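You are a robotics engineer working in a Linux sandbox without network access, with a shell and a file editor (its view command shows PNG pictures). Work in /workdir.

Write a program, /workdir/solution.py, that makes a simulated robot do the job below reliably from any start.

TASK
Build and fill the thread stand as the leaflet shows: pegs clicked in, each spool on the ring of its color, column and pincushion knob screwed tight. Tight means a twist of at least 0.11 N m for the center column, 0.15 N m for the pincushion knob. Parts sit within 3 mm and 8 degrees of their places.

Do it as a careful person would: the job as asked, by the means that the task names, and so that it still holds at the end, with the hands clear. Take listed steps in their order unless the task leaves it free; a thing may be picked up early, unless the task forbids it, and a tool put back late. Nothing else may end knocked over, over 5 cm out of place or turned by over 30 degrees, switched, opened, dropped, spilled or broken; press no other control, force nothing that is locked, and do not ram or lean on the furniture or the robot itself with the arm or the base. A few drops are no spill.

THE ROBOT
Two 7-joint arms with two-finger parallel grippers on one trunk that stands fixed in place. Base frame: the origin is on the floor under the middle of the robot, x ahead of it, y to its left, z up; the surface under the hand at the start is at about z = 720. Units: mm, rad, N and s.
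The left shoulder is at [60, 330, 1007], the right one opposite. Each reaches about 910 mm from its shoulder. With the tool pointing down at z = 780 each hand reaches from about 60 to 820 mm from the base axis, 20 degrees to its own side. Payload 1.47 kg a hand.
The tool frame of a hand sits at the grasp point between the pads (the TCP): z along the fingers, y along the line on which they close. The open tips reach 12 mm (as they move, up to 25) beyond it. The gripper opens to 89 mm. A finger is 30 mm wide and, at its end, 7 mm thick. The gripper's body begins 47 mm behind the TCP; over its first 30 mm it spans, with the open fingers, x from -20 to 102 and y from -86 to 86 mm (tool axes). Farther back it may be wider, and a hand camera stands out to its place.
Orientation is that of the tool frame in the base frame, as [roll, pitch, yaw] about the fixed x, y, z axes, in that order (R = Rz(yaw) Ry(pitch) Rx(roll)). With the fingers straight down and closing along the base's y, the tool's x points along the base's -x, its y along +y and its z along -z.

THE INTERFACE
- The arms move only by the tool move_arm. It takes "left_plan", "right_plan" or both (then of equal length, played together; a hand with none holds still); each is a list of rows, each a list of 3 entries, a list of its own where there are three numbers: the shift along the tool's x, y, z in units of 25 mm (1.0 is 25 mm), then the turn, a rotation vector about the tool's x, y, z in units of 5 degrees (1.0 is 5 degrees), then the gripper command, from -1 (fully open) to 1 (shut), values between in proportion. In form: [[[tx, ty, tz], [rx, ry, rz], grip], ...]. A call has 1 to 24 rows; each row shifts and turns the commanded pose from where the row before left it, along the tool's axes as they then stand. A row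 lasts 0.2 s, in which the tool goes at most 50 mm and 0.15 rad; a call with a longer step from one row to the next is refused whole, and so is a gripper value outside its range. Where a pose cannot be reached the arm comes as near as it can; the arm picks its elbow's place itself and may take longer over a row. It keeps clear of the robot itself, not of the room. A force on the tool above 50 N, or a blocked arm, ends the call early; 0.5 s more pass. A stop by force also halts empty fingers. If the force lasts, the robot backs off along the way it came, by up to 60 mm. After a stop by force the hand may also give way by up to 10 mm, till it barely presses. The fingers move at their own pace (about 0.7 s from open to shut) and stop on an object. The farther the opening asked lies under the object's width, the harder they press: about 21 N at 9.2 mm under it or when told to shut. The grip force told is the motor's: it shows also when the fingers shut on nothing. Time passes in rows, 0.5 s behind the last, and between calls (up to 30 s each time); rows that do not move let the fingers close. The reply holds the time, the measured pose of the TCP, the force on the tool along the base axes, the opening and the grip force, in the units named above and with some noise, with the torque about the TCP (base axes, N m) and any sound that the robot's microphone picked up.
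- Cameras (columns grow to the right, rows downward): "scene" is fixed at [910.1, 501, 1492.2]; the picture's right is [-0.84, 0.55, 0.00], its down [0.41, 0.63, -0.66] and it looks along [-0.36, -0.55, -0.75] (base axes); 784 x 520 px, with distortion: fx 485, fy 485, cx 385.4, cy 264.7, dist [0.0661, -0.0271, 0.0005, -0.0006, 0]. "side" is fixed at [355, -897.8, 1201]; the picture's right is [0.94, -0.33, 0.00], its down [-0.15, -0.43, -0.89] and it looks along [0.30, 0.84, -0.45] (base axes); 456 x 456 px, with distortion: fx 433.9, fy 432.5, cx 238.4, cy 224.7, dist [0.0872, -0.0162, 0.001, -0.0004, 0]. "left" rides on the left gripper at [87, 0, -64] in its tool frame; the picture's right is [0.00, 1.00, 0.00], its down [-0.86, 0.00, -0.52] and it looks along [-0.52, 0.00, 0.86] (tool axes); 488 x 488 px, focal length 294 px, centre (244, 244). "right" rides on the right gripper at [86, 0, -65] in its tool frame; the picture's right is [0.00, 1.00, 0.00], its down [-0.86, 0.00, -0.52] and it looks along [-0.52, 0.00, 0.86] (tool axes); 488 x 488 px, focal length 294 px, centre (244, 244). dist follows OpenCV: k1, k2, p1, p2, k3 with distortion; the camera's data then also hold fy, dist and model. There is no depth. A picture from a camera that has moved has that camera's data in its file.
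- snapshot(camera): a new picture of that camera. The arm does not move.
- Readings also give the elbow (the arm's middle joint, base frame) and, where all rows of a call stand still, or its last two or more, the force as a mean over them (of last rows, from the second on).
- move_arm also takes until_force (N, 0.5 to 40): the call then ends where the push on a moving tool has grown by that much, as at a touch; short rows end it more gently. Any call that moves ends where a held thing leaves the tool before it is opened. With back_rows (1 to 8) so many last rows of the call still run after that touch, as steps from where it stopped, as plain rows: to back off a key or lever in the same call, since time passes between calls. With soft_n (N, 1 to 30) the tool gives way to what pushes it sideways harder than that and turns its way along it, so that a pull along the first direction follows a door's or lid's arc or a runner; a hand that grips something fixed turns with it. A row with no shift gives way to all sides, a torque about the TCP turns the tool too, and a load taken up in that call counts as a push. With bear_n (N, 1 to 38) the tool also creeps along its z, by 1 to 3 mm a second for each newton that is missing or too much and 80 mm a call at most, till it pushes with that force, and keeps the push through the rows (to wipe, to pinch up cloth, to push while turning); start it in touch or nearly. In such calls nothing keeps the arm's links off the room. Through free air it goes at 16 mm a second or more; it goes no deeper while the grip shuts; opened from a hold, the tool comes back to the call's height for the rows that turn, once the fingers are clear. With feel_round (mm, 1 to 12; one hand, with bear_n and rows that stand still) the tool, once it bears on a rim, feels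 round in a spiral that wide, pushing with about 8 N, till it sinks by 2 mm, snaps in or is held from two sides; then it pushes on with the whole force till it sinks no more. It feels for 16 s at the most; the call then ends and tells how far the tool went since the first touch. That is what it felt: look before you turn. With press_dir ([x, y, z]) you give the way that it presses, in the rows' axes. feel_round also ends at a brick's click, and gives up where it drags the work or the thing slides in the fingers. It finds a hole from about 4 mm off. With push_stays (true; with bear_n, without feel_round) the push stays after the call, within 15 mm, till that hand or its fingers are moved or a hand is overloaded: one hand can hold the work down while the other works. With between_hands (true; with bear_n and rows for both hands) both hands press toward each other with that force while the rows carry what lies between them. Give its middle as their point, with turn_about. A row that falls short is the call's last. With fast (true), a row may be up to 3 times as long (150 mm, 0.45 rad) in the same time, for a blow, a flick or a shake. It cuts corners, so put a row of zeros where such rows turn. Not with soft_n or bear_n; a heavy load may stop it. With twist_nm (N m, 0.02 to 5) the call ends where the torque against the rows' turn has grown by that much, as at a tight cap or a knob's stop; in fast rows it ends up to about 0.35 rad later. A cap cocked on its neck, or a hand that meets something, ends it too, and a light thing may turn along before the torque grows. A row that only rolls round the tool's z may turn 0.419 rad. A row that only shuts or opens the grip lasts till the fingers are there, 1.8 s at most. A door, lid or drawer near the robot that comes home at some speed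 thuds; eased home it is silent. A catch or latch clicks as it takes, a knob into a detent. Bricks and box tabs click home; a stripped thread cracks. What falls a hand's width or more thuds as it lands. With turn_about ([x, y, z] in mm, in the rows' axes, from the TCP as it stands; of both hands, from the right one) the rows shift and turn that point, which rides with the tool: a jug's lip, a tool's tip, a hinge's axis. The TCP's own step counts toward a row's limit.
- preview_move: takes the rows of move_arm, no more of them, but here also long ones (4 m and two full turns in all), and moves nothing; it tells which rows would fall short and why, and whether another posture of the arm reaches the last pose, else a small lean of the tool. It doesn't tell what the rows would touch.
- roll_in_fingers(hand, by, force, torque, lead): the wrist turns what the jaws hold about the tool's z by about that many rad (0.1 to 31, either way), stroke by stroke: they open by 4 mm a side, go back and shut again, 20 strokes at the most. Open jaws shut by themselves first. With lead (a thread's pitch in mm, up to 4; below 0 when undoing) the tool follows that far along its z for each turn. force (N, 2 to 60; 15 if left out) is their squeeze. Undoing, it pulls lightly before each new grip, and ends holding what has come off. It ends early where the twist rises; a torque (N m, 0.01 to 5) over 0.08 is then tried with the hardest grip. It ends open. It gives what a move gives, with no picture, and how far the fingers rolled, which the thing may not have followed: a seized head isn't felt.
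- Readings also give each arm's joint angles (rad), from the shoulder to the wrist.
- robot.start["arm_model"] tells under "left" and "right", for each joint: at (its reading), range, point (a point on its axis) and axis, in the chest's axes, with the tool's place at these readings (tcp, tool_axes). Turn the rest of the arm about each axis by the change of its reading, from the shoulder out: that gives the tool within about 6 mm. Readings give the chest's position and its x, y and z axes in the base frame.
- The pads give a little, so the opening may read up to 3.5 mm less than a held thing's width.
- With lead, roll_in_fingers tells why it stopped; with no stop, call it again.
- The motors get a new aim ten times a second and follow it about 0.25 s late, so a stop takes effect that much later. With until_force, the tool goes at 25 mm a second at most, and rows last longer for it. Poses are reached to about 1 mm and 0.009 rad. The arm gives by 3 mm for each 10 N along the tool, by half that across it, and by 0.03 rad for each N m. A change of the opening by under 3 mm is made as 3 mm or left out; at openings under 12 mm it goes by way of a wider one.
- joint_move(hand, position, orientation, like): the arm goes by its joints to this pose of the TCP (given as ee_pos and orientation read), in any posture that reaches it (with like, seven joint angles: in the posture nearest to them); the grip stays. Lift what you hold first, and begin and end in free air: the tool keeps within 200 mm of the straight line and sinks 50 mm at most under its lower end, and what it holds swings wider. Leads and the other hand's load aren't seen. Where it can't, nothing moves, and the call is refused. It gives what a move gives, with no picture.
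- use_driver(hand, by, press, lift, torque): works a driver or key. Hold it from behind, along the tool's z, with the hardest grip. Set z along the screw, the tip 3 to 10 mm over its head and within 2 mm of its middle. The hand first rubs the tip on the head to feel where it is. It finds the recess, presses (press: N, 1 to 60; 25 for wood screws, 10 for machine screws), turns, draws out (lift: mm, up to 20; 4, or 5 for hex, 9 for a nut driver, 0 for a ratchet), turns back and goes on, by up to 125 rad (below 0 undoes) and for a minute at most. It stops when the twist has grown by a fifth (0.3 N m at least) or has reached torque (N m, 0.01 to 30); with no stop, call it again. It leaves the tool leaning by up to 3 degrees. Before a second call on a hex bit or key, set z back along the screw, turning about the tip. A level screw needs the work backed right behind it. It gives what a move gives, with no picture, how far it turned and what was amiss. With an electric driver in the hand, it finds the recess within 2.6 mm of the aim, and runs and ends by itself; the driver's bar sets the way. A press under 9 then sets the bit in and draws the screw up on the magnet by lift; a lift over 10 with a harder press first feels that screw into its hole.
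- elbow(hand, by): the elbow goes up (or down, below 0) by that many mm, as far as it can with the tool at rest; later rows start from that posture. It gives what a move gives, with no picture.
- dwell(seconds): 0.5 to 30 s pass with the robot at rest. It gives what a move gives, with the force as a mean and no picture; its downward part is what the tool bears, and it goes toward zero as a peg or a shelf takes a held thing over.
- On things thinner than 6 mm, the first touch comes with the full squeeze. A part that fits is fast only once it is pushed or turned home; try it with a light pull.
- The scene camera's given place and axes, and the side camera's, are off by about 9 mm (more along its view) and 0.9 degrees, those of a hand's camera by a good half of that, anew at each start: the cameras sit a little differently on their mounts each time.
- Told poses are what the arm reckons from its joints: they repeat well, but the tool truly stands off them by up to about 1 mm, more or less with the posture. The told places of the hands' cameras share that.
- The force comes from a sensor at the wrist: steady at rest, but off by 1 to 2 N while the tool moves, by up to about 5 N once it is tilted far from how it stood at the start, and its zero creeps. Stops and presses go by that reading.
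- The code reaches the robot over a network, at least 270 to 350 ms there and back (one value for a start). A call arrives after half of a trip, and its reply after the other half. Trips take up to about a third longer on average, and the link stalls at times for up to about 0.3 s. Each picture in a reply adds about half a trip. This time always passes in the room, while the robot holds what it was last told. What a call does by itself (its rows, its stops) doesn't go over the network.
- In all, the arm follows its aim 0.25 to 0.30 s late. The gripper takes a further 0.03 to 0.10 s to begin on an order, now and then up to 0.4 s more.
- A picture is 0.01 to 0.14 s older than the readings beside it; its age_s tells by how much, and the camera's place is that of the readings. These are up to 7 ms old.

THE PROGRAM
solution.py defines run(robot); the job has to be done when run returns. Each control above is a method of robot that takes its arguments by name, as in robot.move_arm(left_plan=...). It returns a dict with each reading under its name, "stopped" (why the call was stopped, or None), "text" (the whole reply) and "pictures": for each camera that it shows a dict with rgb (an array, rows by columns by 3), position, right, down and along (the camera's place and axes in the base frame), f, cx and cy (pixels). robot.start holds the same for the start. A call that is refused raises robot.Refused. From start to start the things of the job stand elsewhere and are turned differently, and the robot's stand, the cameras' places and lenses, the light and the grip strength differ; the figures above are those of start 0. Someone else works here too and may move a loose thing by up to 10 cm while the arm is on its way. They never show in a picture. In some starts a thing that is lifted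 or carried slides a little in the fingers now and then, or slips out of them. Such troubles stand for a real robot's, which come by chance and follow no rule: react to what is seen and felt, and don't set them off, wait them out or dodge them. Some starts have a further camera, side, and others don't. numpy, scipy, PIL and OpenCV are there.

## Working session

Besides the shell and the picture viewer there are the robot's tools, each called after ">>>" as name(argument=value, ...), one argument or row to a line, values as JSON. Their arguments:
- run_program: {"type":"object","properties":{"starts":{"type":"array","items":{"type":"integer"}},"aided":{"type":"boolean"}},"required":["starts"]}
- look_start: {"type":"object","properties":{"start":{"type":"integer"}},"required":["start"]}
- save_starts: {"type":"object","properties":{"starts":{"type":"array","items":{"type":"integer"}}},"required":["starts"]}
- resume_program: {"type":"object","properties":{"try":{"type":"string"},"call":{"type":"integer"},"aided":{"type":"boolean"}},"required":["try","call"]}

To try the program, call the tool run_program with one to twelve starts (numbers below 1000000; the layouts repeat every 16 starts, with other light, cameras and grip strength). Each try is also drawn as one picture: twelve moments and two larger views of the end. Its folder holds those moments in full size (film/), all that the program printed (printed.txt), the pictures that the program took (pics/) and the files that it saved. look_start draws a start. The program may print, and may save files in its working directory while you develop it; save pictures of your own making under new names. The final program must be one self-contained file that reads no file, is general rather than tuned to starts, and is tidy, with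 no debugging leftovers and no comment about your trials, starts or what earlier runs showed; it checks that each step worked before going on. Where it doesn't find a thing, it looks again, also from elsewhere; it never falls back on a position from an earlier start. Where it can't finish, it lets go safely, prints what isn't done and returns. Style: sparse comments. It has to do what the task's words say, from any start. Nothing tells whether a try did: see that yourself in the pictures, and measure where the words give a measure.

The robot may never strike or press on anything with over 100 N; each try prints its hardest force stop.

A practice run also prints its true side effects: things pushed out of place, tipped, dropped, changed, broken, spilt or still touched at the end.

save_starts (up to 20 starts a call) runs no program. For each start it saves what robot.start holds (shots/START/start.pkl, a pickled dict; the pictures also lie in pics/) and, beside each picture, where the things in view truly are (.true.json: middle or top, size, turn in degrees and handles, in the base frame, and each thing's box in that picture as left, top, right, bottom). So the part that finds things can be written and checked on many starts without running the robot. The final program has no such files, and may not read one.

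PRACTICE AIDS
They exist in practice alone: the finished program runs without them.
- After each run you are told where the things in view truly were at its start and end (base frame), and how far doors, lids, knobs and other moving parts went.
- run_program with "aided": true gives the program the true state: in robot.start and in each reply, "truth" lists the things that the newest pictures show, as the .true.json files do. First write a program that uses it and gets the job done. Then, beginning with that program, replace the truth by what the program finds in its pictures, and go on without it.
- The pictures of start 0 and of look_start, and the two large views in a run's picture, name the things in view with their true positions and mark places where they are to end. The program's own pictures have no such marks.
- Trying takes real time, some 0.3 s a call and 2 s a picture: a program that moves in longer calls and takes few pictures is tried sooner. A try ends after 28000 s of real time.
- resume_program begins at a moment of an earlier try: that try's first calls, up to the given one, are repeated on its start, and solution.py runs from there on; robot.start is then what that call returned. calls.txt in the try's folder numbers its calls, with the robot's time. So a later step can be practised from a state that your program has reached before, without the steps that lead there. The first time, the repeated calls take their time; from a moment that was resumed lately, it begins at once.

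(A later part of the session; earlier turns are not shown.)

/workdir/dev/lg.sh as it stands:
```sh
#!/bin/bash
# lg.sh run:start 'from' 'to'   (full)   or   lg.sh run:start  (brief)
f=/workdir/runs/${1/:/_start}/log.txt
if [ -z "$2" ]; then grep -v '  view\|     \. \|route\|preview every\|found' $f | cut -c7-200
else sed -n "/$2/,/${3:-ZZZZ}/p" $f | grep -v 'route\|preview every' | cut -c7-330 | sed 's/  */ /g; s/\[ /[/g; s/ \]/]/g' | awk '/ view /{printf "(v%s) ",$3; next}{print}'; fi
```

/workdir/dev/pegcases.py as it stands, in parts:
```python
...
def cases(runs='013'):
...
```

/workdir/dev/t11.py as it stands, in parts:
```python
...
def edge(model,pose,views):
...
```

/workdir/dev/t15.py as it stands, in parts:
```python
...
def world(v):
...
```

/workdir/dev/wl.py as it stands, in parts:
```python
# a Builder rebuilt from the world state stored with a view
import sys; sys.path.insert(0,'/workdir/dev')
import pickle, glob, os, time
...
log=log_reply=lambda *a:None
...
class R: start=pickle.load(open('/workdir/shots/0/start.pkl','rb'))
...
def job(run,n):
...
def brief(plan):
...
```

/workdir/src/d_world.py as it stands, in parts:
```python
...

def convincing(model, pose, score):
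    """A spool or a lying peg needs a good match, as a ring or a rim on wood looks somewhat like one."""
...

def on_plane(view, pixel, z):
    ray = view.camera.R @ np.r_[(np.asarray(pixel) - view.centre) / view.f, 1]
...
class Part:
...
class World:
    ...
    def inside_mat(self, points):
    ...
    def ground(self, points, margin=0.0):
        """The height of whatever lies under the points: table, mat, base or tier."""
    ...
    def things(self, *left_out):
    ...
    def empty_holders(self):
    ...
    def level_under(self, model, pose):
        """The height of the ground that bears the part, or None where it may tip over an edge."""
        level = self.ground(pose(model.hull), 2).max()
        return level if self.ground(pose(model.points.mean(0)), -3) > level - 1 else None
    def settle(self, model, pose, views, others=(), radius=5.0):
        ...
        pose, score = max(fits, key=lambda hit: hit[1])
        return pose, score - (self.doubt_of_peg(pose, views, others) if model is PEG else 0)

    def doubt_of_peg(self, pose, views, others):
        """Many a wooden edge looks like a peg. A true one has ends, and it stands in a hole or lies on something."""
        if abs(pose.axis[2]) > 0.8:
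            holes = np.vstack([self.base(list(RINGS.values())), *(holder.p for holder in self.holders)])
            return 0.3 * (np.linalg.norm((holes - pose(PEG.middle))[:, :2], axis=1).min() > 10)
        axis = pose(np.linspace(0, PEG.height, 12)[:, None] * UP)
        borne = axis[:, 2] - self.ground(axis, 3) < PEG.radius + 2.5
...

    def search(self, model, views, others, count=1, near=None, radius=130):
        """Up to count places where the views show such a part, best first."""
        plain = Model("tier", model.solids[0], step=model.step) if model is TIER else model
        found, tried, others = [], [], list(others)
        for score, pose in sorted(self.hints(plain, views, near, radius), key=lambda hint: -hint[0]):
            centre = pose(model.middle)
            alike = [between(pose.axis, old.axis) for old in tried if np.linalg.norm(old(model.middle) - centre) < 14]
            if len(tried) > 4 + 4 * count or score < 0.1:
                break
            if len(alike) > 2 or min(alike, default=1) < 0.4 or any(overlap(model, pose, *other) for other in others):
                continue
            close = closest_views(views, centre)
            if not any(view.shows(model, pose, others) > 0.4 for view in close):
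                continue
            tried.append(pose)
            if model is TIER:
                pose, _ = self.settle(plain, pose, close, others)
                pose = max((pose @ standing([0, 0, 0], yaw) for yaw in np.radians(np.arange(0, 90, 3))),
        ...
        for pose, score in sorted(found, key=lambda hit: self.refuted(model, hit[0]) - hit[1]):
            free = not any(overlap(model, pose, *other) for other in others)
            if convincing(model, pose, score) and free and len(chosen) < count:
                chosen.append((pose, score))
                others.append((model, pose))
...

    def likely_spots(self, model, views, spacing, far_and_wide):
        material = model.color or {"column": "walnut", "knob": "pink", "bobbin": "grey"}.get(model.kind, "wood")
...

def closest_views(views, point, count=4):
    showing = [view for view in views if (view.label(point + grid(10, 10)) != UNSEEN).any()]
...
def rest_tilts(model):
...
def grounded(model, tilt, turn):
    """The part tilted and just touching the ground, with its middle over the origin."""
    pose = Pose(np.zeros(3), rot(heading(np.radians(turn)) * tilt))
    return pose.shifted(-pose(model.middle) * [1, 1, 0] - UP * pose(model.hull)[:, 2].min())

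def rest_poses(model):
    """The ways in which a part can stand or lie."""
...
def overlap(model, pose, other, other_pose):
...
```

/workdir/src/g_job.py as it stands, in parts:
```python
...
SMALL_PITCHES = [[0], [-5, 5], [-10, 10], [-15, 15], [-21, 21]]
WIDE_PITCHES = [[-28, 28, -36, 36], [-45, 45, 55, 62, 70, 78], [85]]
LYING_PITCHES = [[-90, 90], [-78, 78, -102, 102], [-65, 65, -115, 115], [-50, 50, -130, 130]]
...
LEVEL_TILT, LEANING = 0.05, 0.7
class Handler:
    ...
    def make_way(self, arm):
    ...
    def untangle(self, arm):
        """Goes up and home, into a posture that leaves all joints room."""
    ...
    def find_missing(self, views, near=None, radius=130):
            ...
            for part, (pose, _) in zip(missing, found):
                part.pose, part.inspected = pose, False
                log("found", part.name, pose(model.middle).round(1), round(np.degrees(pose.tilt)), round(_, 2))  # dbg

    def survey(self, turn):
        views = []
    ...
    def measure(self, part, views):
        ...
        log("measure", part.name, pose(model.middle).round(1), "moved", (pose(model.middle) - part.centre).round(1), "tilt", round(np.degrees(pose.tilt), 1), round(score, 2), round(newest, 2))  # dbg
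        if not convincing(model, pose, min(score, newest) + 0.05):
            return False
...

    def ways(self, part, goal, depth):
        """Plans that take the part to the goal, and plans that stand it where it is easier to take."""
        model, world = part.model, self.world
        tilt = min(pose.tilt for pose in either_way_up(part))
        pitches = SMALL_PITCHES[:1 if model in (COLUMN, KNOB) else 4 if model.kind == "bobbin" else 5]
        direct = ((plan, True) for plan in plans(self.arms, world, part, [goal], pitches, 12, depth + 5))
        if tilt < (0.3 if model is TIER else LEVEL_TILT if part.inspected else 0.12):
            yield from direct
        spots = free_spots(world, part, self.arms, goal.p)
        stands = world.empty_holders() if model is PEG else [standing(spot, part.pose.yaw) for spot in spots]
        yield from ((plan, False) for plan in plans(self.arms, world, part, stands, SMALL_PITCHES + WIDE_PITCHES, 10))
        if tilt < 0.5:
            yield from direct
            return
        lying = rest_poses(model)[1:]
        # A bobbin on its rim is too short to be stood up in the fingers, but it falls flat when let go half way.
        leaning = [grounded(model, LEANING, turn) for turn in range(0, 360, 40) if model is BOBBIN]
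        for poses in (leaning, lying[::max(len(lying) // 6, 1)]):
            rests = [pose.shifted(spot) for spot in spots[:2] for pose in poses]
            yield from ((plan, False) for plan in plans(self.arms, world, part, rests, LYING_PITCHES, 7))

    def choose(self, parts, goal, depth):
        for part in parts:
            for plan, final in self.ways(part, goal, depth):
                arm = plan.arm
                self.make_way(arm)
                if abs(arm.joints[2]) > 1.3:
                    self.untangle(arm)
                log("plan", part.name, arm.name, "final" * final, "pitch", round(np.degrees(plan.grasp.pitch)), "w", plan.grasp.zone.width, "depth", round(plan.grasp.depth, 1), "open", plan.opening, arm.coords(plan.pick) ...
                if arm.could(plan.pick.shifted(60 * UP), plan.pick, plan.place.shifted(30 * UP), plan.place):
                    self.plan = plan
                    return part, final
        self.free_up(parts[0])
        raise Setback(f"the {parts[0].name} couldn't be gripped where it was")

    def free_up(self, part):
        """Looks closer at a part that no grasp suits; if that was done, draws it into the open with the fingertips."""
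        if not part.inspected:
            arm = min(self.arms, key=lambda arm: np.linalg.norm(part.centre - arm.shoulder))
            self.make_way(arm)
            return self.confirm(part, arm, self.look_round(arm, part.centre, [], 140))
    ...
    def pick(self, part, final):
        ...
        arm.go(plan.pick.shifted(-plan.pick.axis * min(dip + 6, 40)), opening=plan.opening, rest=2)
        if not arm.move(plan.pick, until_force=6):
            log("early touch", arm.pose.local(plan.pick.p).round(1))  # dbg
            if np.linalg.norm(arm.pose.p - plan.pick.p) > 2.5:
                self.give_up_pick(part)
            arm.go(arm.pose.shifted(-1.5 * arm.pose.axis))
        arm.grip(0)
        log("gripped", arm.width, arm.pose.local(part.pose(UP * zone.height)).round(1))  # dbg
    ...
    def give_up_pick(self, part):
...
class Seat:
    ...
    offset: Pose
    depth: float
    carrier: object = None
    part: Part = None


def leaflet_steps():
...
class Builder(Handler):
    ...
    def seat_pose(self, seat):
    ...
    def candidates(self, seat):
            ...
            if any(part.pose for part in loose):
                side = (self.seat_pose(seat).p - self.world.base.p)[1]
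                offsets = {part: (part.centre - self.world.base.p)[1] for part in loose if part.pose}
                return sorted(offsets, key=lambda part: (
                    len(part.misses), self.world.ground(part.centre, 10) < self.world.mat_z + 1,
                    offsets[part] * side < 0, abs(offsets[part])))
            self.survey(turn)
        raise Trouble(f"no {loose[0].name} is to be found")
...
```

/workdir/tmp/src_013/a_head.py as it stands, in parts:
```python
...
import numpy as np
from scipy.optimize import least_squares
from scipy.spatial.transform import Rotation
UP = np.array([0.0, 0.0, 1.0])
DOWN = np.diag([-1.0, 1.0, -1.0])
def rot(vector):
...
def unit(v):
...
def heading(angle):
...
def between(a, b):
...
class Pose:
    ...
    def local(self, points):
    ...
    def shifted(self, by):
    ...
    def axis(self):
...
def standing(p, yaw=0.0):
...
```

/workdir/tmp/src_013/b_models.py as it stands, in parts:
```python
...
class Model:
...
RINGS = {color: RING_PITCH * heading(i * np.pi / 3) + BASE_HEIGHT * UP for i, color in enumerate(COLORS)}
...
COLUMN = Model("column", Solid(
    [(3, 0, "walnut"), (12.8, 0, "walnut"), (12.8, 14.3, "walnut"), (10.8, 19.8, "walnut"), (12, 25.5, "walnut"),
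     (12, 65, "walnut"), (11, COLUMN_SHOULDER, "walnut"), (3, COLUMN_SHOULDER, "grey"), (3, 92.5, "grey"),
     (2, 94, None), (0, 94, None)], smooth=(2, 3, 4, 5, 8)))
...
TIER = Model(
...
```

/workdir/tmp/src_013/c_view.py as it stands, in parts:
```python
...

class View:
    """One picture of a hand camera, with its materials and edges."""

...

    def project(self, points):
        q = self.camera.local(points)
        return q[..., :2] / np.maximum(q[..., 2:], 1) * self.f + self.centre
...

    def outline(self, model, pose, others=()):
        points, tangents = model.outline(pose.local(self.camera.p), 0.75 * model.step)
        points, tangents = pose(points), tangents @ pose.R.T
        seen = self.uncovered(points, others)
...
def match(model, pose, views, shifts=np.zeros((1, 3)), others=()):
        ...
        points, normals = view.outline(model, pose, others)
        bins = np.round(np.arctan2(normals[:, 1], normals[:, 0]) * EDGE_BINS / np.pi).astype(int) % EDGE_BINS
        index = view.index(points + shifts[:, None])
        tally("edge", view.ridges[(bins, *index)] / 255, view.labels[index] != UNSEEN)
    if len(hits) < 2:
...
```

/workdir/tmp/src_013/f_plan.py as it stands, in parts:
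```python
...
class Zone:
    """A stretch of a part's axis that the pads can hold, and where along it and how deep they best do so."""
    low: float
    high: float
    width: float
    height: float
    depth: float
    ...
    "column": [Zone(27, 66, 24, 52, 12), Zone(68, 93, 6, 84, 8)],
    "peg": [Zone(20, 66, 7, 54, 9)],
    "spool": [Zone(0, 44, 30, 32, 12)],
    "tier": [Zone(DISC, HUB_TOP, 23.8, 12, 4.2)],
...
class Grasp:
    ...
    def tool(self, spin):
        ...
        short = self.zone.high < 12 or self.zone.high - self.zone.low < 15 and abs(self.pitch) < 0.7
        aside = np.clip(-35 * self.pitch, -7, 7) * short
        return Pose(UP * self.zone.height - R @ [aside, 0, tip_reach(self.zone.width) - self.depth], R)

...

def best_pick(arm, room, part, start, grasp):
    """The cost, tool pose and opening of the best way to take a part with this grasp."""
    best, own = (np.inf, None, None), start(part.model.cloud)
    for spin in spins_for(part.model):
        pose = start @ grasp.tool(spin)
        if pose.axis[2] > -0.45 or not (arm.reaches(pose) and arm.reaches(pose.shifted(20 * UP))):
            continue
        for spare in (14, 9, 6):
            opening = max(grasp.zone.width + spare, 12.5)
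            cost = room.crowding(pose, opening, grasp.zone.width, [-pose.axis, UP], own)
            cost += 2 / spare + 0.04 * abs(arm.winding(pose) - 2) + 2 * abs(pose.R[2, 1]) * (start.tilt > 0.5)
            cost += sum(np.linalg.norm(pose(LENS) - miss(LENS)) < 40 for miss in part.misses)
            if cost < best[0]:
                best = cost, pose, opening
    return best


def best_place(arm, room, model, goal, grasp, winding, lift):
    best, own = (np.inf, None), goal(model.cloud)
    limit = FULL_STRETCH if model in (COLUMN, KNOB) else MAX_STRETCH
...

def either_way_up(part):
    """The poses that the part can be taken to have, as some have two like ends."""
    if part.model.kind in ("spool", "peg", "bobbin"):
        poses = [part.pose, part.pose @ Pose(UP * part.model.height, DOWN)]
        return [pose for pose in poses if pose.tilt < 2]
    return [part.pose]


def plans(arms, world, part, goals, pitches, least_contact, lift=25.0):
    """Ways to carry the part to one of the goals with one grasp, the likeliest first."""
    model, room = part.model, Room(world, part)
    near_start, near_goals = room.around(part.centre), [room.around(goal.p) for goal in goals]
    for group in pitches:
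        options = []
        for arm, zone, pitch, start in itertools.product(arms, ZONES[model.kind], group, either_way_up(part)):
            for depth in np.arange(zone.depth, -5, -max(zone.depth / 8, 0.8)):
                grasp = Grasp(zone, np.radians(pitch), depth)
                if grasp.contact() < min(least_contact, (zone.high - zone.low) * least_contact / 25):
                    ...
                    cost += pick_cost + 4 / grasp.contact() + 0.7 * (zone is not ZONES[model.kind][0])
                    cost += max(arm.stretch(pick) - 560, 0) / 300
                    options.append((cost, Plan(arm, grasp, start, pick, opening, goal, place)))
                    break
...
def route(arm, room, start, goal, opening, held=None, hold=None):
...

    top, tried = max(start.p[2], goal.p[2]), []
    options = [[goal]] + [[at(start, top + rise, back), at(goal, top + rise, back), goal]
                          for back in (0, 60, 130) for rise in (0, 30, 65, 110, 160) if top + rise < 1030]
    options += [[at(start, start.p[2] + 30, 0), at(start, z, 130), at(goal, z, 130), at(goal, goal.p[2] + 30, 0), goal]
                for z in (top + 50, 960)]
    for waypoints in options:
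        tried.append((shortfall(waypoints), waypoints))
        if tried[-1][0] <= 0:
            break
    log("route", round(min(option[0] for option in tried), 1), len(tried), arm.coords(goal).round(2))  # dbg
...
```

```bash
cd /workdir; cat > /tmp/e1.py <<'EOF'
import sys; sys.path.insert(0,'/workdir/dev'); from ed import *
sub('a_head.py','from scipy.optimize','from scipy.ndimage import maximum_filter\nfrom scipy.optimize')
sub('c_view.py','''class View:
''','''def edge_bins(normals):
    return np.round(np.arctan2(normals[:, 1], normals[:, 0]) * EDGE_BINS / np.pi).astype(int) % EDGE_BINS


class View:
''','''    def project(self, points):
''','''    def without(self, things):
        """The same view with the edges of known things wiped out."""
        view, known = copy.copy(self), np.zeros(self.ridges.shape, bool)
        for model, pose in things:
            points, normals = self.outline(model, pose, step=1.5)
            known[(edge_bins(normals), *self.index(points))] = True
        view.ridges = self.ridges * ~maximum_filter(known, (3, 5, 5), mode="wrap")
        return view

    def project(self, points):
''','''    def outline(self, model, pose, others=()):
        points, tangents = model.outline(pose.local(self.camera.p), 0.75 * model.step)
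''','''    def outline(self, model, pose, others=(), step=None):
        points, tangents = model.outline(pose.local(self.camera.p), step or 0.75 * model.step)
''','''        bins = np.round(np.arctan2(normals[:, 1], normals[:, 0]) * EDGE_BINS / np.pi).astype(int) % EDGE_BINS
''','','view.ridges[(bins, *index)]','view.ridges[(edge_bins(normals), *index)]')
cut('d_world.py','def convincing','def on_plane','''def convincing(model, pose, score, seen_before=False):
    """A spool or a peg needs a good match, as a ring or a rim on wood looks somewhat like one."""
    stray_peg = model is PEG and (pose.tilt > 0.5 or not seen_before)
    return score + 0.05 * seen_before > (0.5 if stray_peg else 0.45 if model.kind == "spool" else 0.3)


''')
sub('d_world.py','''        """The height of the ground that bears the part, or None where it may tip over an edge."""
''','''        """The height of the ground that bears the part, or None where it may tip over an edge or sink into a hole."""
        if model is PEG and any(np.hypot(*(self.base(at) - pose(PEG.middle))[:2]) < 3 for at in RINGS.values()):
            return None
''','''        return pose, score - (self.doubt_of_peg(pose, views, others) if model is PEG else 0)
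''','''        return pose, score - (self.doubt_of_peg(pose, views, others) if model is PEG and abs(pose.axis[2]) < 0.9 else 0)
''','''        """Many a wooden edge looks like a peg. A true one has ends, and it stands in a hole or lies on something."""
        if abs(pose.axis[2]) > 0.8:
            holes = np.vstack([self.base(list(RINGS.values())), *(holder.p for holder in self.holders)])
            return 0.3 * (np.linalg.norm((holes - pose(PEG.middle))[:, :2], axis=1).min() > 10)
''','''        """Many a wooden edge looks like a lying peg. A true one has ends, and rests on both sides of its middle."""
''')
cut('d_world.py','    def search(','            if model is TIER:\n                pose, _','''    def search(self, model, views, others, count=1, near=None, radius=130):
        """Up to count places where the views show such a part, best first."""
        def possible(pose):
            return not any(overlap(model, pose, *other) for other in others) and any(
                view.shows(model, pose, others) > 0.4 for view in closest_views(views, pose(model.middle)))

        plain = Model("tier", model.solids[0], step=model.step) if model is TIER else model
        found, others = [], list(others)
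        hints = (self.peg_hints([view.without(others) for view in views], near, radius) if model is PEG
                 else self.hints(plain, views, near, radius))
        for pose in best_hints(model, hints, 5 + 4 * count, possible):
            close = closest_views(views, pose(model.middle))
''')
sub('d_world.py','''    def likely_spots(''','''    def peg_hints(self, views, near, radius):
        """A peg may also be in a hole or lean on things: what a single view shows is tried at each slope and depth."""
        def inner(pose):
            return pose.tilt > 1 and self.inside_mat(pose(PEG.middle)) > 12

        yield from self.hints(PEG, views, near, radius)
        for pose in [standing(self.base(at) - 8 * UP) for at in RINGS.values()]:
            yield match(PEG, pose, views)[0], pose
        for view in views if len(views) > 1 else ():
            for pose in best_hints(PEG, self.hints(PEG, [view], near, radius), 5, inner):
                centre = pose(PEG.middle)
                sight, close = unit(view.camera.p - centre), closest_views(views, centre)
                for slope in np.radians(range(-63, 64, 7)):
                    turned = pose.turned(slope * unit(np.cross(pose.axis, sight)), centre)
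                    shifts = np.mgrid[-20:45:2.5, -12:13:3].reshape(2, -1).T @ [sight, turned.axis]
                    scores = match(PEG, turned, close, shifts)
                    yield scores.max(), turned.shifted(shifts[scores.argmax()])

    def likely_spots(''','''def closest_views(''','''def best_hints(model, hints, count, possible):
    """The poses of the best hints, without near repeats."""
    chosen = []
    for score, pose in sorted(hints, key=lambda hint: -hint[0]):
        if len(chosen) == count or score < 0.1:
            break
        alike = [between(pose.axis, old.axis) for old in chosen
                 if np.linalg.norm(old(model.middle) - pose(model.middle)) < 14]
        if len(alike) < 3 and min(alike, default=1) > 0.4 and possible(pose):
            chosen.append(pose)
    return chosen


def closest_views(''','''    pose = Pose(np.zeros(3), rot(heading(np.radians(turn)) * tilt))
''','''    pose = Pose(np.zeros(3), rot(UP * np.radians(turn)) @ rot([0, tilt, 0]))
''')
sub('g_job.py','min(score, newest) + 0.05)','min(score, newest), seen_before=True)')
EOF
python3 /tmp/e1.py
cat > dev/t21.py <<'EOF'
from wl import *
import wl, pegcases
sel=sys.argv[1:]
for run,ns,old in pegcases.cases()+[('013:60',[60,61],''),('012:47',[122,123],'none'),('012:40',[104,105],'none'),('012:47',[45,46],'587 99 744')]:
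    if sel and not any(s in f'{run}:{ns[0]}' for s in sel): continue
    j=job(run,ns[0]); w=j.world; V=[view(run,n) for n in ns]; t=time.time()
    # the point both views look at
    A=sum(np.eye(3)-np.outer(d,d) for d in [unit(v.tool([60,0,130])-v.camera.p) for v in V])
    near=np.mean([on_plane(v,v.project(v.tool([60,0,135])),w.mat_z+10) for v in V],0)
    r=w.search(PEG,V,w.things(),3,near)
    print(run,ns,old[10:],'=>',[(p(PEG.middle).round().tolist(),round(np.degrees(p.tilt)),round(float(sc),2)) for p,sc in r],round(time.time()-t),flush=True)
EOF
cd dev; (python3 t21.py :49 :54 :55 :56 :66 :47 > /tmp/a.txt 2>&1 &  python3 t21.py :57 :58 :60 :62 :40 > /tmp/b.txt 2>&1; wait); cat /tmp/a.txt /tmp/b.txt
```

```text
013:49 [40, 41] [615.9 -22.1 743.7] 90 0.64 => [([616.0, -22.0, 744.0], 90, 0.64)] 17
013:49 [52, 53] [ 570.6 -122.5  728. ] 90 0.88 => [([571.0, -123.0, 728.0], 90, 0.87)] 13
013:49 [93, 94] [ 594.1 -139.1  728.2] 90 0.84 => [([594.0, -139.0, 728.0], 90, 0.85), ([611.0, -119.0, 716.0], 120, 0.74)] 12
013:54 [35, 36] [567.6  31.8 728. ] 90 0.88 => [([568.0, 32.0, 728.0], 90, 0.88), ([566.0, 50.0, 729.0], 25, 0.58), ([568.0, 26.0, 727.0], 151, 0.53)] 16
013:54 [53, 54] [ 614.1 -167.5  729.8] 90 0.58 => [([613.0, -168.0, 738.0], 73, 0.83)] 12
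013:54 [116, 117] [500.6 -21.7 728. ] 90 0.88 => [([501.0, -22.0, 728.0], 90, 0.89), ([487.0, -44.0, 757.0], 0, 0.67)] 16
013:55 [37, 38] [703.9  65.3 744.8] 90 0.58 => [([704.0, 65.0, 745.0], 90, 0.62)] 15
013:55 [53, 54] [646.2 -83.9 728.7] 90 0.84 => [([646.0, -84.0, 729.0], 90, 0.84), ([648.0, -75.0, 730.0], 131, 0.77)] 9
013:56 [59, 60] [ 579.9 -162.1  728.6] 90 0.74 => [([580.0, -162.0, 729.0], 90, 0.75), ([593.0, -163.0, 726.0], 128, 0.59)] 9
013:56 [69, 70]  => [([587.0, 14.0, 743.0], 62, 0.75)] 15
013:58 [54, 55] [577.1 180.1 728.9] 90 0.85 => [([577.0, 180.0, 729.0], 90, 0.83), ([588.0, 168.0, 721.0], 31, 0.63)] 12
013:62 [47, 48] [526.9  20.  728.5] 90 0.83 => [([527.0, 20.0, 729.0], 90, 0.84), ([520.0, 14.0, 709.0], 138, 0.51), ([509.0, -2.0, 707.0], 41, 0.5)] 18
013:66 [42, 43] [575.9 100.6 729.1] 90 0.59 => [([577.0, 101.0, 739.0], 108, 0.69), ([576.0, 101.0, 729.0], 90, 0.62)] 14
013:66 [56, 57] [672.7  43.3 728.7] 90 0.87 => [([673.0, 43.0, 729.0], 90, 0.84), ([677.0, 42.0, 717.0], 143, 0.64), ([684.0, 38.0, 708.0], 147, 0.63)] 20
012:47 [122, 123]  => [] 8
012:47 [45, 46]  => [([587.0, 99.0, 744.0], 90, 0.62)] 17
013:49 [40, 41] [615.9 -22.1 743.7] 90 0.64 => [([616.0, -22.0, 744.0], 90, 0.64)] 18
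013:57 [43, 44] [439.8 168.6 721.8] 90 0.51 => [([611.0, 36.0, 774.0], 0, 0.59)] 14
013:57 [85, 86] [544.6  92.3 728. ] 90 0.83 => [([545.0, 92.0, 728.0], 90, 0.85), ([540.0, 80.0, 725.0], 27, 0.61), ([535.0, 87.0, 758.0], 0, 0.52)] 14
013:57 [130, 131] [ 544.7 -143.1  728.2] 90 0.87 => [([545.0, -143.0, 728.0], 90, 0.88)] 12
013:58 [36, 37] [622.5  14.  774.4] 0 0.35 => [([622.0, 14.0, 774.0], 0, 0.67)] 17
013:58 [54, 55] [577.1 180.1 728.9] 90 0.85 => [([577.0, 180.0, 729.0], 90, 0.83), ([588.0, 168.0, 721.0], 31, 0.63)] 13
013:58 [91, 92] [ 586.7 -128.8  758.5] 0 0.57 => [([587.0, -129.0, 758.0], 0, 0.87)] 10
013:60 [43, 44] [680.3   6.8 744.5] 90 0.59 => [([680.0, 7.0, 744.0], 90, 0.6)] 18
013:60 [58, 59]  => [] 15
013:62 [35, 36] [588.8   2.9 743.2] 67 0.59 => [([588.0, 6.0, 742.0], 115, 0.8)] 18
013:62 [47, 48] [526.9  20.  728.5] 90 0.83 => [([527.0, 20.0, 729.0], 90, 0.84), ([520.0, 14.0, 709.0], 138, 0.51), ([509.0, -2.0, 707.0], 41, 0.5)] 17
013:62 [120, 121] [ 620.2 -149.8  758.1] 0 0.5 => [([620.0, -150.0, 758.0], 0, 0.8)] 11
013:62 [128, 129] [ 578.3 -148.4  729. ] 93 0.61 => [([579.0, -149.0, 737.0], 75, 0.8), ([563.0, -47.0, 732.0], 161, 0.64)] 15
013:60 [60, 61]  => [] 16
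012:40 [104, 105]  => [] 8
```

```bash
cd /workdir; dev/lg.sh 013:66 | sed -n '/peg at yellow/,/peg at orange/p' | grep "measure\|found\|SETB\|plan\|gripp" | cut -c1-160 | head -14; cd dev; python3 vlib.py 013:66 42:0:p 43:0:p 44:0:p
```

```text
  348] plan peg right final pitch 0 w 7 depth 9.0 open 21 [550.3  86.3 795.5  -1.2   0.    0. ] [699.1 -35.  799.5  -2.1   0.   -0. ]
  352] measure peg [550.9  86.3 758.4] moved [ 0.6 -0.   0. ] tilt 0.1 0.78 0.79
  354] measure peg [551.   86.3 758.3] moved [ 0.1  0.  -0.1] tilt 0.2 0.79 0.55
  360] gripped 6.9 [ 0.  -0.1 15.7]
  364] SETBACK the right arm didn't get there: injected
  385] plan peg left  pitch -90 w 7 depth 2.2 open 21 [594.4 110.4 752.    0.5   0.   -0. ] [524.5  16.6 751.8  -0.    0.   -0. ]
  389] measure peg [576.1 100.9 729.1] moved [0.2 0.4 0. ] tilt 90.0 0.82 0.82
  391] measure peg [576.1 100.7 729.1] moved [ 0.  -0.2 -0.1] tilt 90.2 0.58 0.46
  395] gripped 6.9 [-0.1 -0.  22.9]
  405] plan peg left  pitch 85 w 7 depth 1.1 open 21 [480.7  16.8 752.8  -0.    0.   -0.1] [526.7  90.4 781.5   3.   -0.3  -1.5]
  408] measure peg [502.6  16.7 728.8] moved [-1.2 -0.1 -0. ] tilt 90.0 0.8 0.8
  410] measure peg [502.5  16.6 728.7] moved [-0.1 -0.1 -0.1] tilt 90.0 0.84 0.82
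  415] gripped 6.9 [-0.2  0.4 23.8]
  437] plan peg right final pitch 0 w 7 depth 9.0 open 21 [550.8  86.1 795.5  -1.2   0.    0. ] [699.1 -35.  799.5  -2.1   0.   -0. ]
```

View /workdir/tmp/v.png

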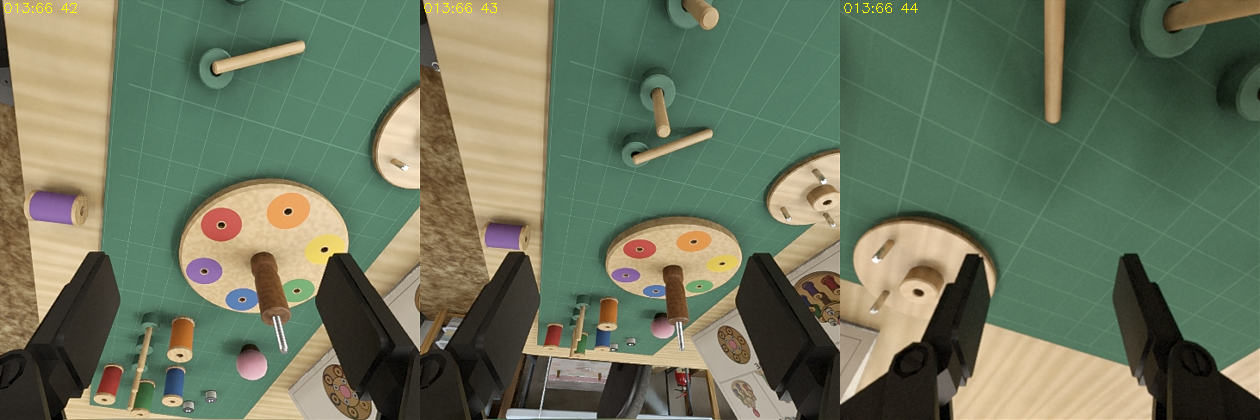

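```bash
cd /workdir; cat > /tmp/e1.py <<'EOF'
import sys; sys.path.insert(0,'/workdir/dev'); from ed import *
sub('d_world.py','''        def possible(pose):
            return not any(overlap(model, pose, *other) for other in others) and any(
                view.shows(model, pose, others) > 0.4 for view in closest_views(views, pose(model.middle)))
''','''        def possible(pose):
            core = pose(model.solids[0].core())
            sunk = (self.ground(core, -4) - core[:, 2]).max() > 4 + 4 * (model is not PEG)
            return not (sunk or any(overlap(model, pose, *other) for other in others)) and any(
                view.shows(model, pose, others) > 0.4 for view in closest_views(views, pose(model.middle)))
''','''            free = not any(overlap(model, pose, *other) for other in others)
            if convincing(model, pose, score) and free and len(chosen) < count:
''','''            if len(chosen) < count and convincing(model, pose, score) and possible(pose):
''')
sub('f_plan.py','''    depth: float


ZONES''','''    depth: float
    corner: float = 0.0


ZONES''','''    """A stretch of a part's axis that the pads can hold, and where along it and how deep they best do so."""
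''','''    """A stretch of a part's axis that the pads can hold, and where along it and how deep they best do so.

    A lying peg is also pinched with a corner of the pads, which lets the tool lean without meeting the ground.
    """
''','''    "peg": [Zone(20, 66, 7, 54, 9)],
''','''    "peg": [Zone(20, 66, 7, 54, 9), Zone(55, 59.5, 7, 57, 1.8, 13.2), Zone(55, 59.5, 7, 57, 1.8, -13.2)],
''','''        aside = np.clip(-35 * self.pitch, -7, 7) * short
''','''        aside = self.zone.corner or np.clip(-35 * self.pitch, -7, 7) * short
''')
cut('f_plan.py','def best_pick','def best_place','''def best_pick(arm, room, part, start, grasp):
    """The cost, tool pose and opening of the best way to take a part with this grasp."""
    best, own = (np.inf, None, None), start(part.model.cloud)
    steepest = -0.65 if grasp.zone.corner else -0.45
    for spin in spins_for(part.model):
        pose = start @ grasp.tool(spin)
        if pose.axis[2] > steepest or not (arm.reaches(pose) and arm.reaches(pose.shifted(20 * UP))):
            continue
        for spare in (14, 9, 6):
            opening = max(grasp.zone.width + spare, 12.5)
            cost = room.crowding(pose, opening, grasp.zone.width, [-pose.axis, UP], own)
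            cost += 2 / spare + 0.04 * abs(arm.winding(pose) - 2) + 2 * abs(pose.R[2, 1]) * (start.tilt > 0.5)
            cost += sum(np.linalg.norm(pose(LENS) - miss(LENS)) < 40 for miss in part.misses)
            if cost < best[0]:
                best = cost, pose, opening
    return best


''')
cut('f_plan.py','def either_way_up','            for depth in np.arange','''def either_way_up(part):
    """The poses that the part can be taken to have, as some have two like ends. A lying one has its x on top."""
    poses = [part.pose] + [part.pose @ Pose(UP * part.model.height, DOWN)] * (part.model.kind in ("spool", "peg", "bobbin"))
    poses = [pose for pose in poses if pose.tilt < max(2, min(each.tilt for each in poses) + 0.01)]
    return [pose @ standing([0, 0, 0], np.arctan2(pose.R[2, 1], pose.R[2, 0]) * (pose.tilt > 0.5)) for pose in poses]


def plans(arms, room, part, goals, pitches, least_contact, lift=25.0):
    """Ways to carry the part to one of the goals with one grasp, the likeliest first."""
    model = part.model
    near_start, near_goals = room.around(part.centre), [room.around(goal.p) for goal in goals]
    for group in pitches:
        options = []
        for arm, zone, pitch, start in itertools.product(arms, ZONES[model.kind], group, either_way_up(part)):
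            if zone.corner and start.tilt < 0.5:
                continue
''')
sub('f_plan.py','''                    cost += max(arm.stretch(pick) - 560, 0) / 300
''','''                    cost += max(arm.stretch(pick) - 560, 0) / 300 + 5 * max(between(place.axis, -UP) - 0.8, 0) * (model is PEG)
''')
cut('f_plan.py','    top, tried = max(start','    for waypoints in options','''    top, tried = max(start.p[2], goal.p[2]), []
    heights = sorted(itertools.product([start.p[2], start.p[2] + 30] + [top + rise for rise in (0, 30, 65, 110, 160)],
                                       [goal.p[2], goal.p[2] + 30] + [top + rise for rise in (0, 30, 65, 110, 160)]), key=sum)
    options = [[at(start, first, back), at(goal, second, back), goal]
               for back in (0, 60, 130) for first, second in dict.fromkeys(heights) if max(first, second) < 1030]
    options = [[goal]] + options + [
        [at(start, start.p[2] + 30, 0), at(start, z, 130), at(goal, z, 130), at(goal, goal.p[2] + 30, 0), goal]
        for z in (top + 50, 960)]
''')
cut('g_job.py','    def ways(','    def free_up','''    def ways(self, part, goal, depth):
        """Plans that take the part to the goal, and plans that put it where it is easier to take."""
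        def standing_up(loose):
            return plans(self.arms, room, loose, stands, SMALL_PITCHES + WIDE_PITCHES, 10)

        model, room = part.model, Room(self.world, part)
        tilt = min(pose.tilt for pose in either_way_up(part))
        pitches = SMALL_PITCHES[:1 if model in (COLUMN, KNOB) else 4 if model.kind == "bobbin" else 5]
        direct = ((plan, True) for plan in plans(self.arms, room, part, [goal], pitches, 12, depth + 5))
        if tilt < (0.3 if model is TIER else LEVEL_TILT if part.inspected else 0.12):
            yield from direct
        spots = free_spots(self.world, part, self.arms, goal.p)
        stands = self.world.empty_holders() if model is PEG else [standing(spot, part.pose.yaw) for spot in spots]
        yield from ((plan, False) for plan in standing_up(part))
        if tilt < 0.5:
            yield from direct
            return
        if model is BOBBIN:
            # A bobbin on its rim is too short to be stood up in the fingers, but it falls flat when let go half way.
            rests = [grounded(model, LEANING, turn).shifted(spot) for spot in spots[:2] for turn in range(0, 360, 40)]
        else:
            lying = rest_poses(model)[1:]
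            rests = (pose.shifted(spot) for spot in spots for pose in lying[::len(lying) // 6])
            rests = list(itertools.islice((rest for rest in rests if any(standing_up(Part(model, rest)))), 6))
        yield from ((plan, False) for plan in plans(self.arms, room, part, rests, LYING_PITCHES, 7))

    def choose(self, parts, goal, depth):
        untangled = []
        for part in parts:
            for plan, final in self.ways(part, goal, depth):
                arm, course = plan.arm, (plan.pick.shifted(60 * UP), plan.pick, plan.place.shifted(30 * UP), plan.place)
                self.make_way(arm)
                log("plan", part.name, arm.name, "final" * final, "pitch", round(np.degrees(plan.grasp.pitch)), "w", plan.grasp.zone.width, "corner" * bool(plan.grasp.zone.corner), "depth", round(plan.grasp.depth, 1), "open", plan.opening, arm.coords(plan.pick).round(1), arm.coords(plan.place).round(1))  # dbg
                feasible = abs(arm.joints[2]) < 1.3 and arm.could(*course)
                if not feasible and arm not in untangled:
                    untangled.append(arm)
                    self.untangle(arm)
                if feasible or arm.could(*course):
                    self.plan = plan
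                    return part, final
        self.free_up(parts[0])
        raise Setback(f"the {parts[0].name} couldn't be gripped where it was")

''')
sub('g_job.py','''        if not arm.move(plan.pick, until_force=6):
            log("early touch", arm.pose.local(plan.pick.p).round(1))  # dbg
            if np.linalg.norm(arm.pose.p - plan.pick.p) > 2.5:
                self.give_up_pick(part)
            arm.go(arm.pose.shifted(-1.5 * arm.pose.axis))
''','''        # The fingers would ride up over a lying peg unless they go right down to the ground.
        grazing = part.model is PEG and plan.grasp.depth < 4
        ending = [plan.pick.shifted(2 * UP), plan.pick.shifted(-3 * UP)] if grazing else [plan.pick]
        if not arm.move(*ending, until_force=3 if grazing else 6):
            log("early touch", arm.pose.local(plan.pick.p).round(1))  # dbg
            if arm.pose.p[2] - plan.pick.p[2] > 2.3:
                self.give_up_pick(part)
            arm.go(arm.pose if grazing else arm.pose.shifted(-1.5 * arm.pose.axis))
''','''                part.pose, part.inspected = pose, False
''','''                part.pose, part.inspected = pose, False
                leans = min(abs(pose.tilt - tilt) for tilt in rest_tilts(model)) > 0.1
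                part.views = tuple(closest_views(views, part.centre, 2)) if leans and near is not None else ()
''')
cut('g_job.py','                side = (self.seat_pose(seat).p','            self.survey(turn)','''                side = (self.seat_pose(seat).p - self.world.base.p)[1]
                offsets = {part: (part.centre - self.world.base.p)[1] for part in loose if part.pose}
                in_the_way = [part for part in offsets if self.world.ground(part.centre, 10) > self.world.mat_z + 1]
                return in_the_way[:1] or sorted(
                    offsets, key=lambda part: (len(part.misses), offsets[part] * side < 0, abs(offsets[part])))
''')
EOF
python3 /tmp/e1.py; sed -n '/^def plans/,/^def free_spots/p' src/f_plan.py
cat > dev/t22.py <<'EOF'
# plans for dropped pegs
from wl import *
import wl, pegcases
sel=sys.argv[1:]
for run,ns,old in pegcases.cases():
    if sel and not any(s in f'{run}:{ns[0]}' for s in sel): continue
    j=job(run,ns[0]); w=j.world; V=[view(run,n) for n in ns]
    near=np.mean([on_plane(v,v.project(v.tool([60,0,135])),w.mat_z+10) for v in V],0)
    fn='/workdir/tmp/peg_%s_%d.pkl'%(run.replace(':','_'),ns[0])
    if not os.path.exists(fn): pickle.dump([(p.p,p.R,s) for p,s in w.search(PEG,V,w.things(),2,near)],open(fn,'wb'))
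    r=pickle.load(open(fn,'rb'))
    if not r: continue
    part=[p for p in w.parts if p.model is PEG and p.pose is None][-1]; part.pose=Pose(*r[0][:2]); t=time.time()
    seat=next(s for s in j.seats if s.model is PEG and not s.part)
    out=[brief(p)+('c' if p.grasp.zone.corner else '')+('F' if f else 'L' if p.goal.tilt>0.5 else 'S') for p,f in itertools.islice(j.ways(part,j.seat_pose(seat),12),2)]
    print(run,ns[0],part.centre.round(),round(np.degrees(part.pose.tilt)),len(r),out,round(time.time()-t),flush=True)
EOF
cd dev; (timeout 560 python3 t22.py 3:49 3:54 3:55 3:56 3:66 > /tmp/a.txt 2>&1 & timeout 560 python3 t22.py 3:57 3:58 3:60 3:62 > /tmp/b.txt 2>&1; wait); cat /tmp/a.txt /tmp/b.txt
```

```text
def plans(arms, room, part, goals, pitches, least_contact, lift=25.0):
    """Ways to carry the part to one of the goals with one grasp, the likeliest first."""
    model = part.model
    near_start, near_goals = room.around(part.centre), [room.around(goal.p) for goal in goals]
    for group in pitches:
        options = []
        for arm, zone, pitch, start in itertools.product(arms, ZONES[model.kind], group, either_way_up(part)):
            if zone.corner and start.tilt < 0.5:
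                continue
            for depth in np.arange(zone.depth, -5, -max(zone.depth / 8, 0.8)):
                grasp = Grasp(zone, np.radians(pitch), depth)
                if grasp.contact() < min(least_contact, (zone.high - zone.low) * least_contact / 25):
                    break
                pick_cost, pick, opening = best_pick(arm, near_start, part, start, grasp)
                if pick is None:
                    continue
                places = [(*best_place(arm, near, model, goal, grasp, arm.winding(pick), lift), goal)
                          for goal, near in zip(goals, near_goals)]
                cost, place, goal = min(places, default=(0, None, None),
                                        key=lambda option: option[0] + np.linalg.norm(option[2].p - start.p) / 2000)
                if place is not None:
                    cost += pick_cost + 4 / grasp.contact() + 0.7 * (zone is not ZONES[model.kind][0])
                    cost += max(arm.stretch(pick) - 560, 0) / 300 + 5 * max(between(place.axis, -UP) - 0.8, 0) * (model is PEG)
                    options.append((cost, Plan(arm, grasp, start, pick, opening, goal, place)))
                    break
        yield from (plan for _, plan in sorted(options, key=lambda option: option[0]))


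def free_spots(world, part, arms, seat):
013:49 40 [616. -22. 744.] 90 1 ['r p62 w7 d1.8 o13 t28/61cS', 'r p70 w7 d1.8 o13 t20/69cS'] 2
013:49 52 [ 571. -123.  728.] 90 1 ['r p-90 w7 d2.2 o21 t0/0L', 'l p-90 w7 d2.2 o21 t0/0L'] 18
013:49 93 [ 594. -139.  728.] 90 1 ['l p-90 w7 d2.2 o21 t0/0L', 'l p-90 w7 d1.8 o21 t0/0cL'] 18
013:54 35 [568.  32. 728.] 90 1 ['l p78 w7 d1.8 o21 t12/77cS', 'r p78 w7 d1.8 o21 t12/77cS'] 2
013:54 53 [ 613. -168.  738.] 73 1 ['r p85 w7 d1.1 o13 t15/84S', 'r p85 w7 d1.0 o21 t15/84cS'] 2
013:54 116 [501. -22. 728.] 90 2 ['l p70 w7 d1.8 o13 t19/69cS', 'l p78 w7 d1.8 o21 t11/78cS'] 3
013:55 37 [704.  65. 745.] 90 1 ['r p70 w7 d1.8 o16 t20/69cS'] 16
013:55 53 [646. -84. 729.] 90 1 ['r p78 w7 d1.8 o21 t12/77cS', 'r p-90 w7 d2.2 o13 t0/0L'] 18
013:56 59 [ 580. -162.  729.] 90 1 ['r p62 w7 d1.8 o13 t27/61cS', 'r p70 w7 d1.8 o13 t19/70cS'] 2
013:56 69 [587.  14. 743.] 62 1 ['r p78 w7 d1.8 o21 t16/77cS', 'l p78 w7 d1.8 o21 t16/77cS'] 4
013:66 42 [577. 101. 739.] 108 1 ['l p28 w7 d1.8 o21 t43/28cS', 'l p-28 w7 d1.8 o21 t43/28cS'] 3
013:66 56 [673.  43. 729.] 90 1 ['r p78 w7 d1.8 o16 t12/77cS', 'r p90 w7 d1.1 o21 t0/0L'] 16
013:57 43 [611.  36. 774.] 0 1 ['l p0 w7 d9.0 o21 t0/0F', 'l p5 w7 d9.0 o21 t4/4F'] 3
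013:57 85 [545.  92. 728.] 90 2 ['l p78 w7 d1.8 o21 t11/78cS', 'l p70 w7 d1.8 o13 t19/69cS'] 2
013:57 130 [ 545. -143.  728.] 90 1 ['l p-45 w7 d1.8 o21 t45/45cS', 'r p-45 w7 d1.8 o21 t45/44cS'] 2
013:58 36 [622.  14. 774.] 0 1 ['l p0 w7 d9.0 o21 t0/0F', 'l p5 w7 d9.0 o21 t4/4F'] 2
013:58 54 [577. 180. 729.] 90 1 ['l p78 w7 d1.8 o16 t11/77cS', 'l p90 w7 d2.2 o21 t0/0L'] 17
013:58 91 [ 587. -129.  758.] 0 1 ['r p0 w7 d9.0 o21 t0/0F', 'l p0 w7 d9.0 o21 t0/0F'] 1
013:60 43 [680.   7. 744.] 90 1 ['l p90 w7 d1.8 o21 t0/0cL'] 17
013:62 35 [588.   6. 742.] 115 1 ['r p-28 w7 d1.8 o16 t42/27cS', 'r p-36 w7 d1.8 o16 t36/35cS'] 1
013:62 47 [527.  20. 729.] 90 1 ['l p78 w7 d1.8 o21 t12/78cS', 'r p-90 w7 d1.1 o21 t0/0L'] 17
013:62 120 [ 620. -150.  758.] 0 1 ['r p0 w7 d9.0 o21 t0/0F', 'r p5 w7 d9.0 o21 t5/5F'] 1
013:62 128 [ 579. -149.  737.] 75 1 ['l p-45 w7 d1.8 o21 t45/44cS', 'r p62 w7 d1.8 o21 t30/61cS'] 3
```

```bash
cd /workdir; grep -h "\] plan" runs/01[0-3]_start*/log.txt | grep -v "final\|plan peg" | sed 's/.*plan //; s/[a-z]* spool/spool/; s/ left\| right//; s/ w .*//' | sort | uniq -c | sort -k2,2 -k4,4n; grep -h "fall short" runs/01[0-3]_start*/log.txt | cut -c1-12 | wc -l; grep -B1 "fall short" runs/01[0-3]_start*/log.txt | grep "plan" | sed 's/.*plan //; s/[a-z]* spool/spool/; s/ left\| right//; s/ w .*//' | sort | uniq -c
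```

```text
      2 bobbin  pitch 0
      3 bobbin  pitch 90
      1 column  pitch -102
      1 column  pitch -90
      1 column  pitch -78
      3 column  pitch -45
      1 column  pitch 62
      2 column  pitch 70
     15 column  pitch 78
      1 column  pitch 85
      4 column  pitch 90
      3 knob  pitch -36
      1 knob  pitch -21
      1 knob  pitch -10
      4 knob  pitch -5
      1 knob  pitch 0
      1 knob  pitch 10
      2 knob  pitch 21
      2 knob  pitch 36
      5 knob  pitch 70
      2 knob  pitch 90
      7 spool  pitch -36
      1 spool  pitch -28
      6 spool  pitch 0
      1 spool  pitch 62
     10 spool  pitch 70
      1 tier  pitch -28
      1 tier  pitch -21
      1 tier  pitch -15
      1 tier  pitch -10
      1 tier  pitch -5
      1 tier  pitch 5
      1 tier  pitch 10
      1 tier  pitch 15
      1 tier  pitch 21
      4 tier  pitch 28
      1 tier  pitch 36
29
      2 bobbin final pitch -5
      1 bobbin final pitch 0
      2 bobbin final pitch 5
      3 peg  pitch -90
      2 peg final pitch 0
      1 tier  pitch -10
      1 tier  pitch -15
      1 tier  pitch -21
      1 tier  pitch -28
      1 tier  pitch -5
      1 tier  pitch 10
      1 tier  pitch 15
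      1 tier  pitch 21
      1 tier  pitch 28
      1 tier  pitch 36
      1 tier  pitch 5
      1 tier final pitch -10
      1 tier final pitch -15
      1 tier final pitch -21
      1 tier final pitch -5
      1 tier final pitch 10
      1 tier final pitch 15
      1 tier final pitch 21
      1 tier final pitch 5
```

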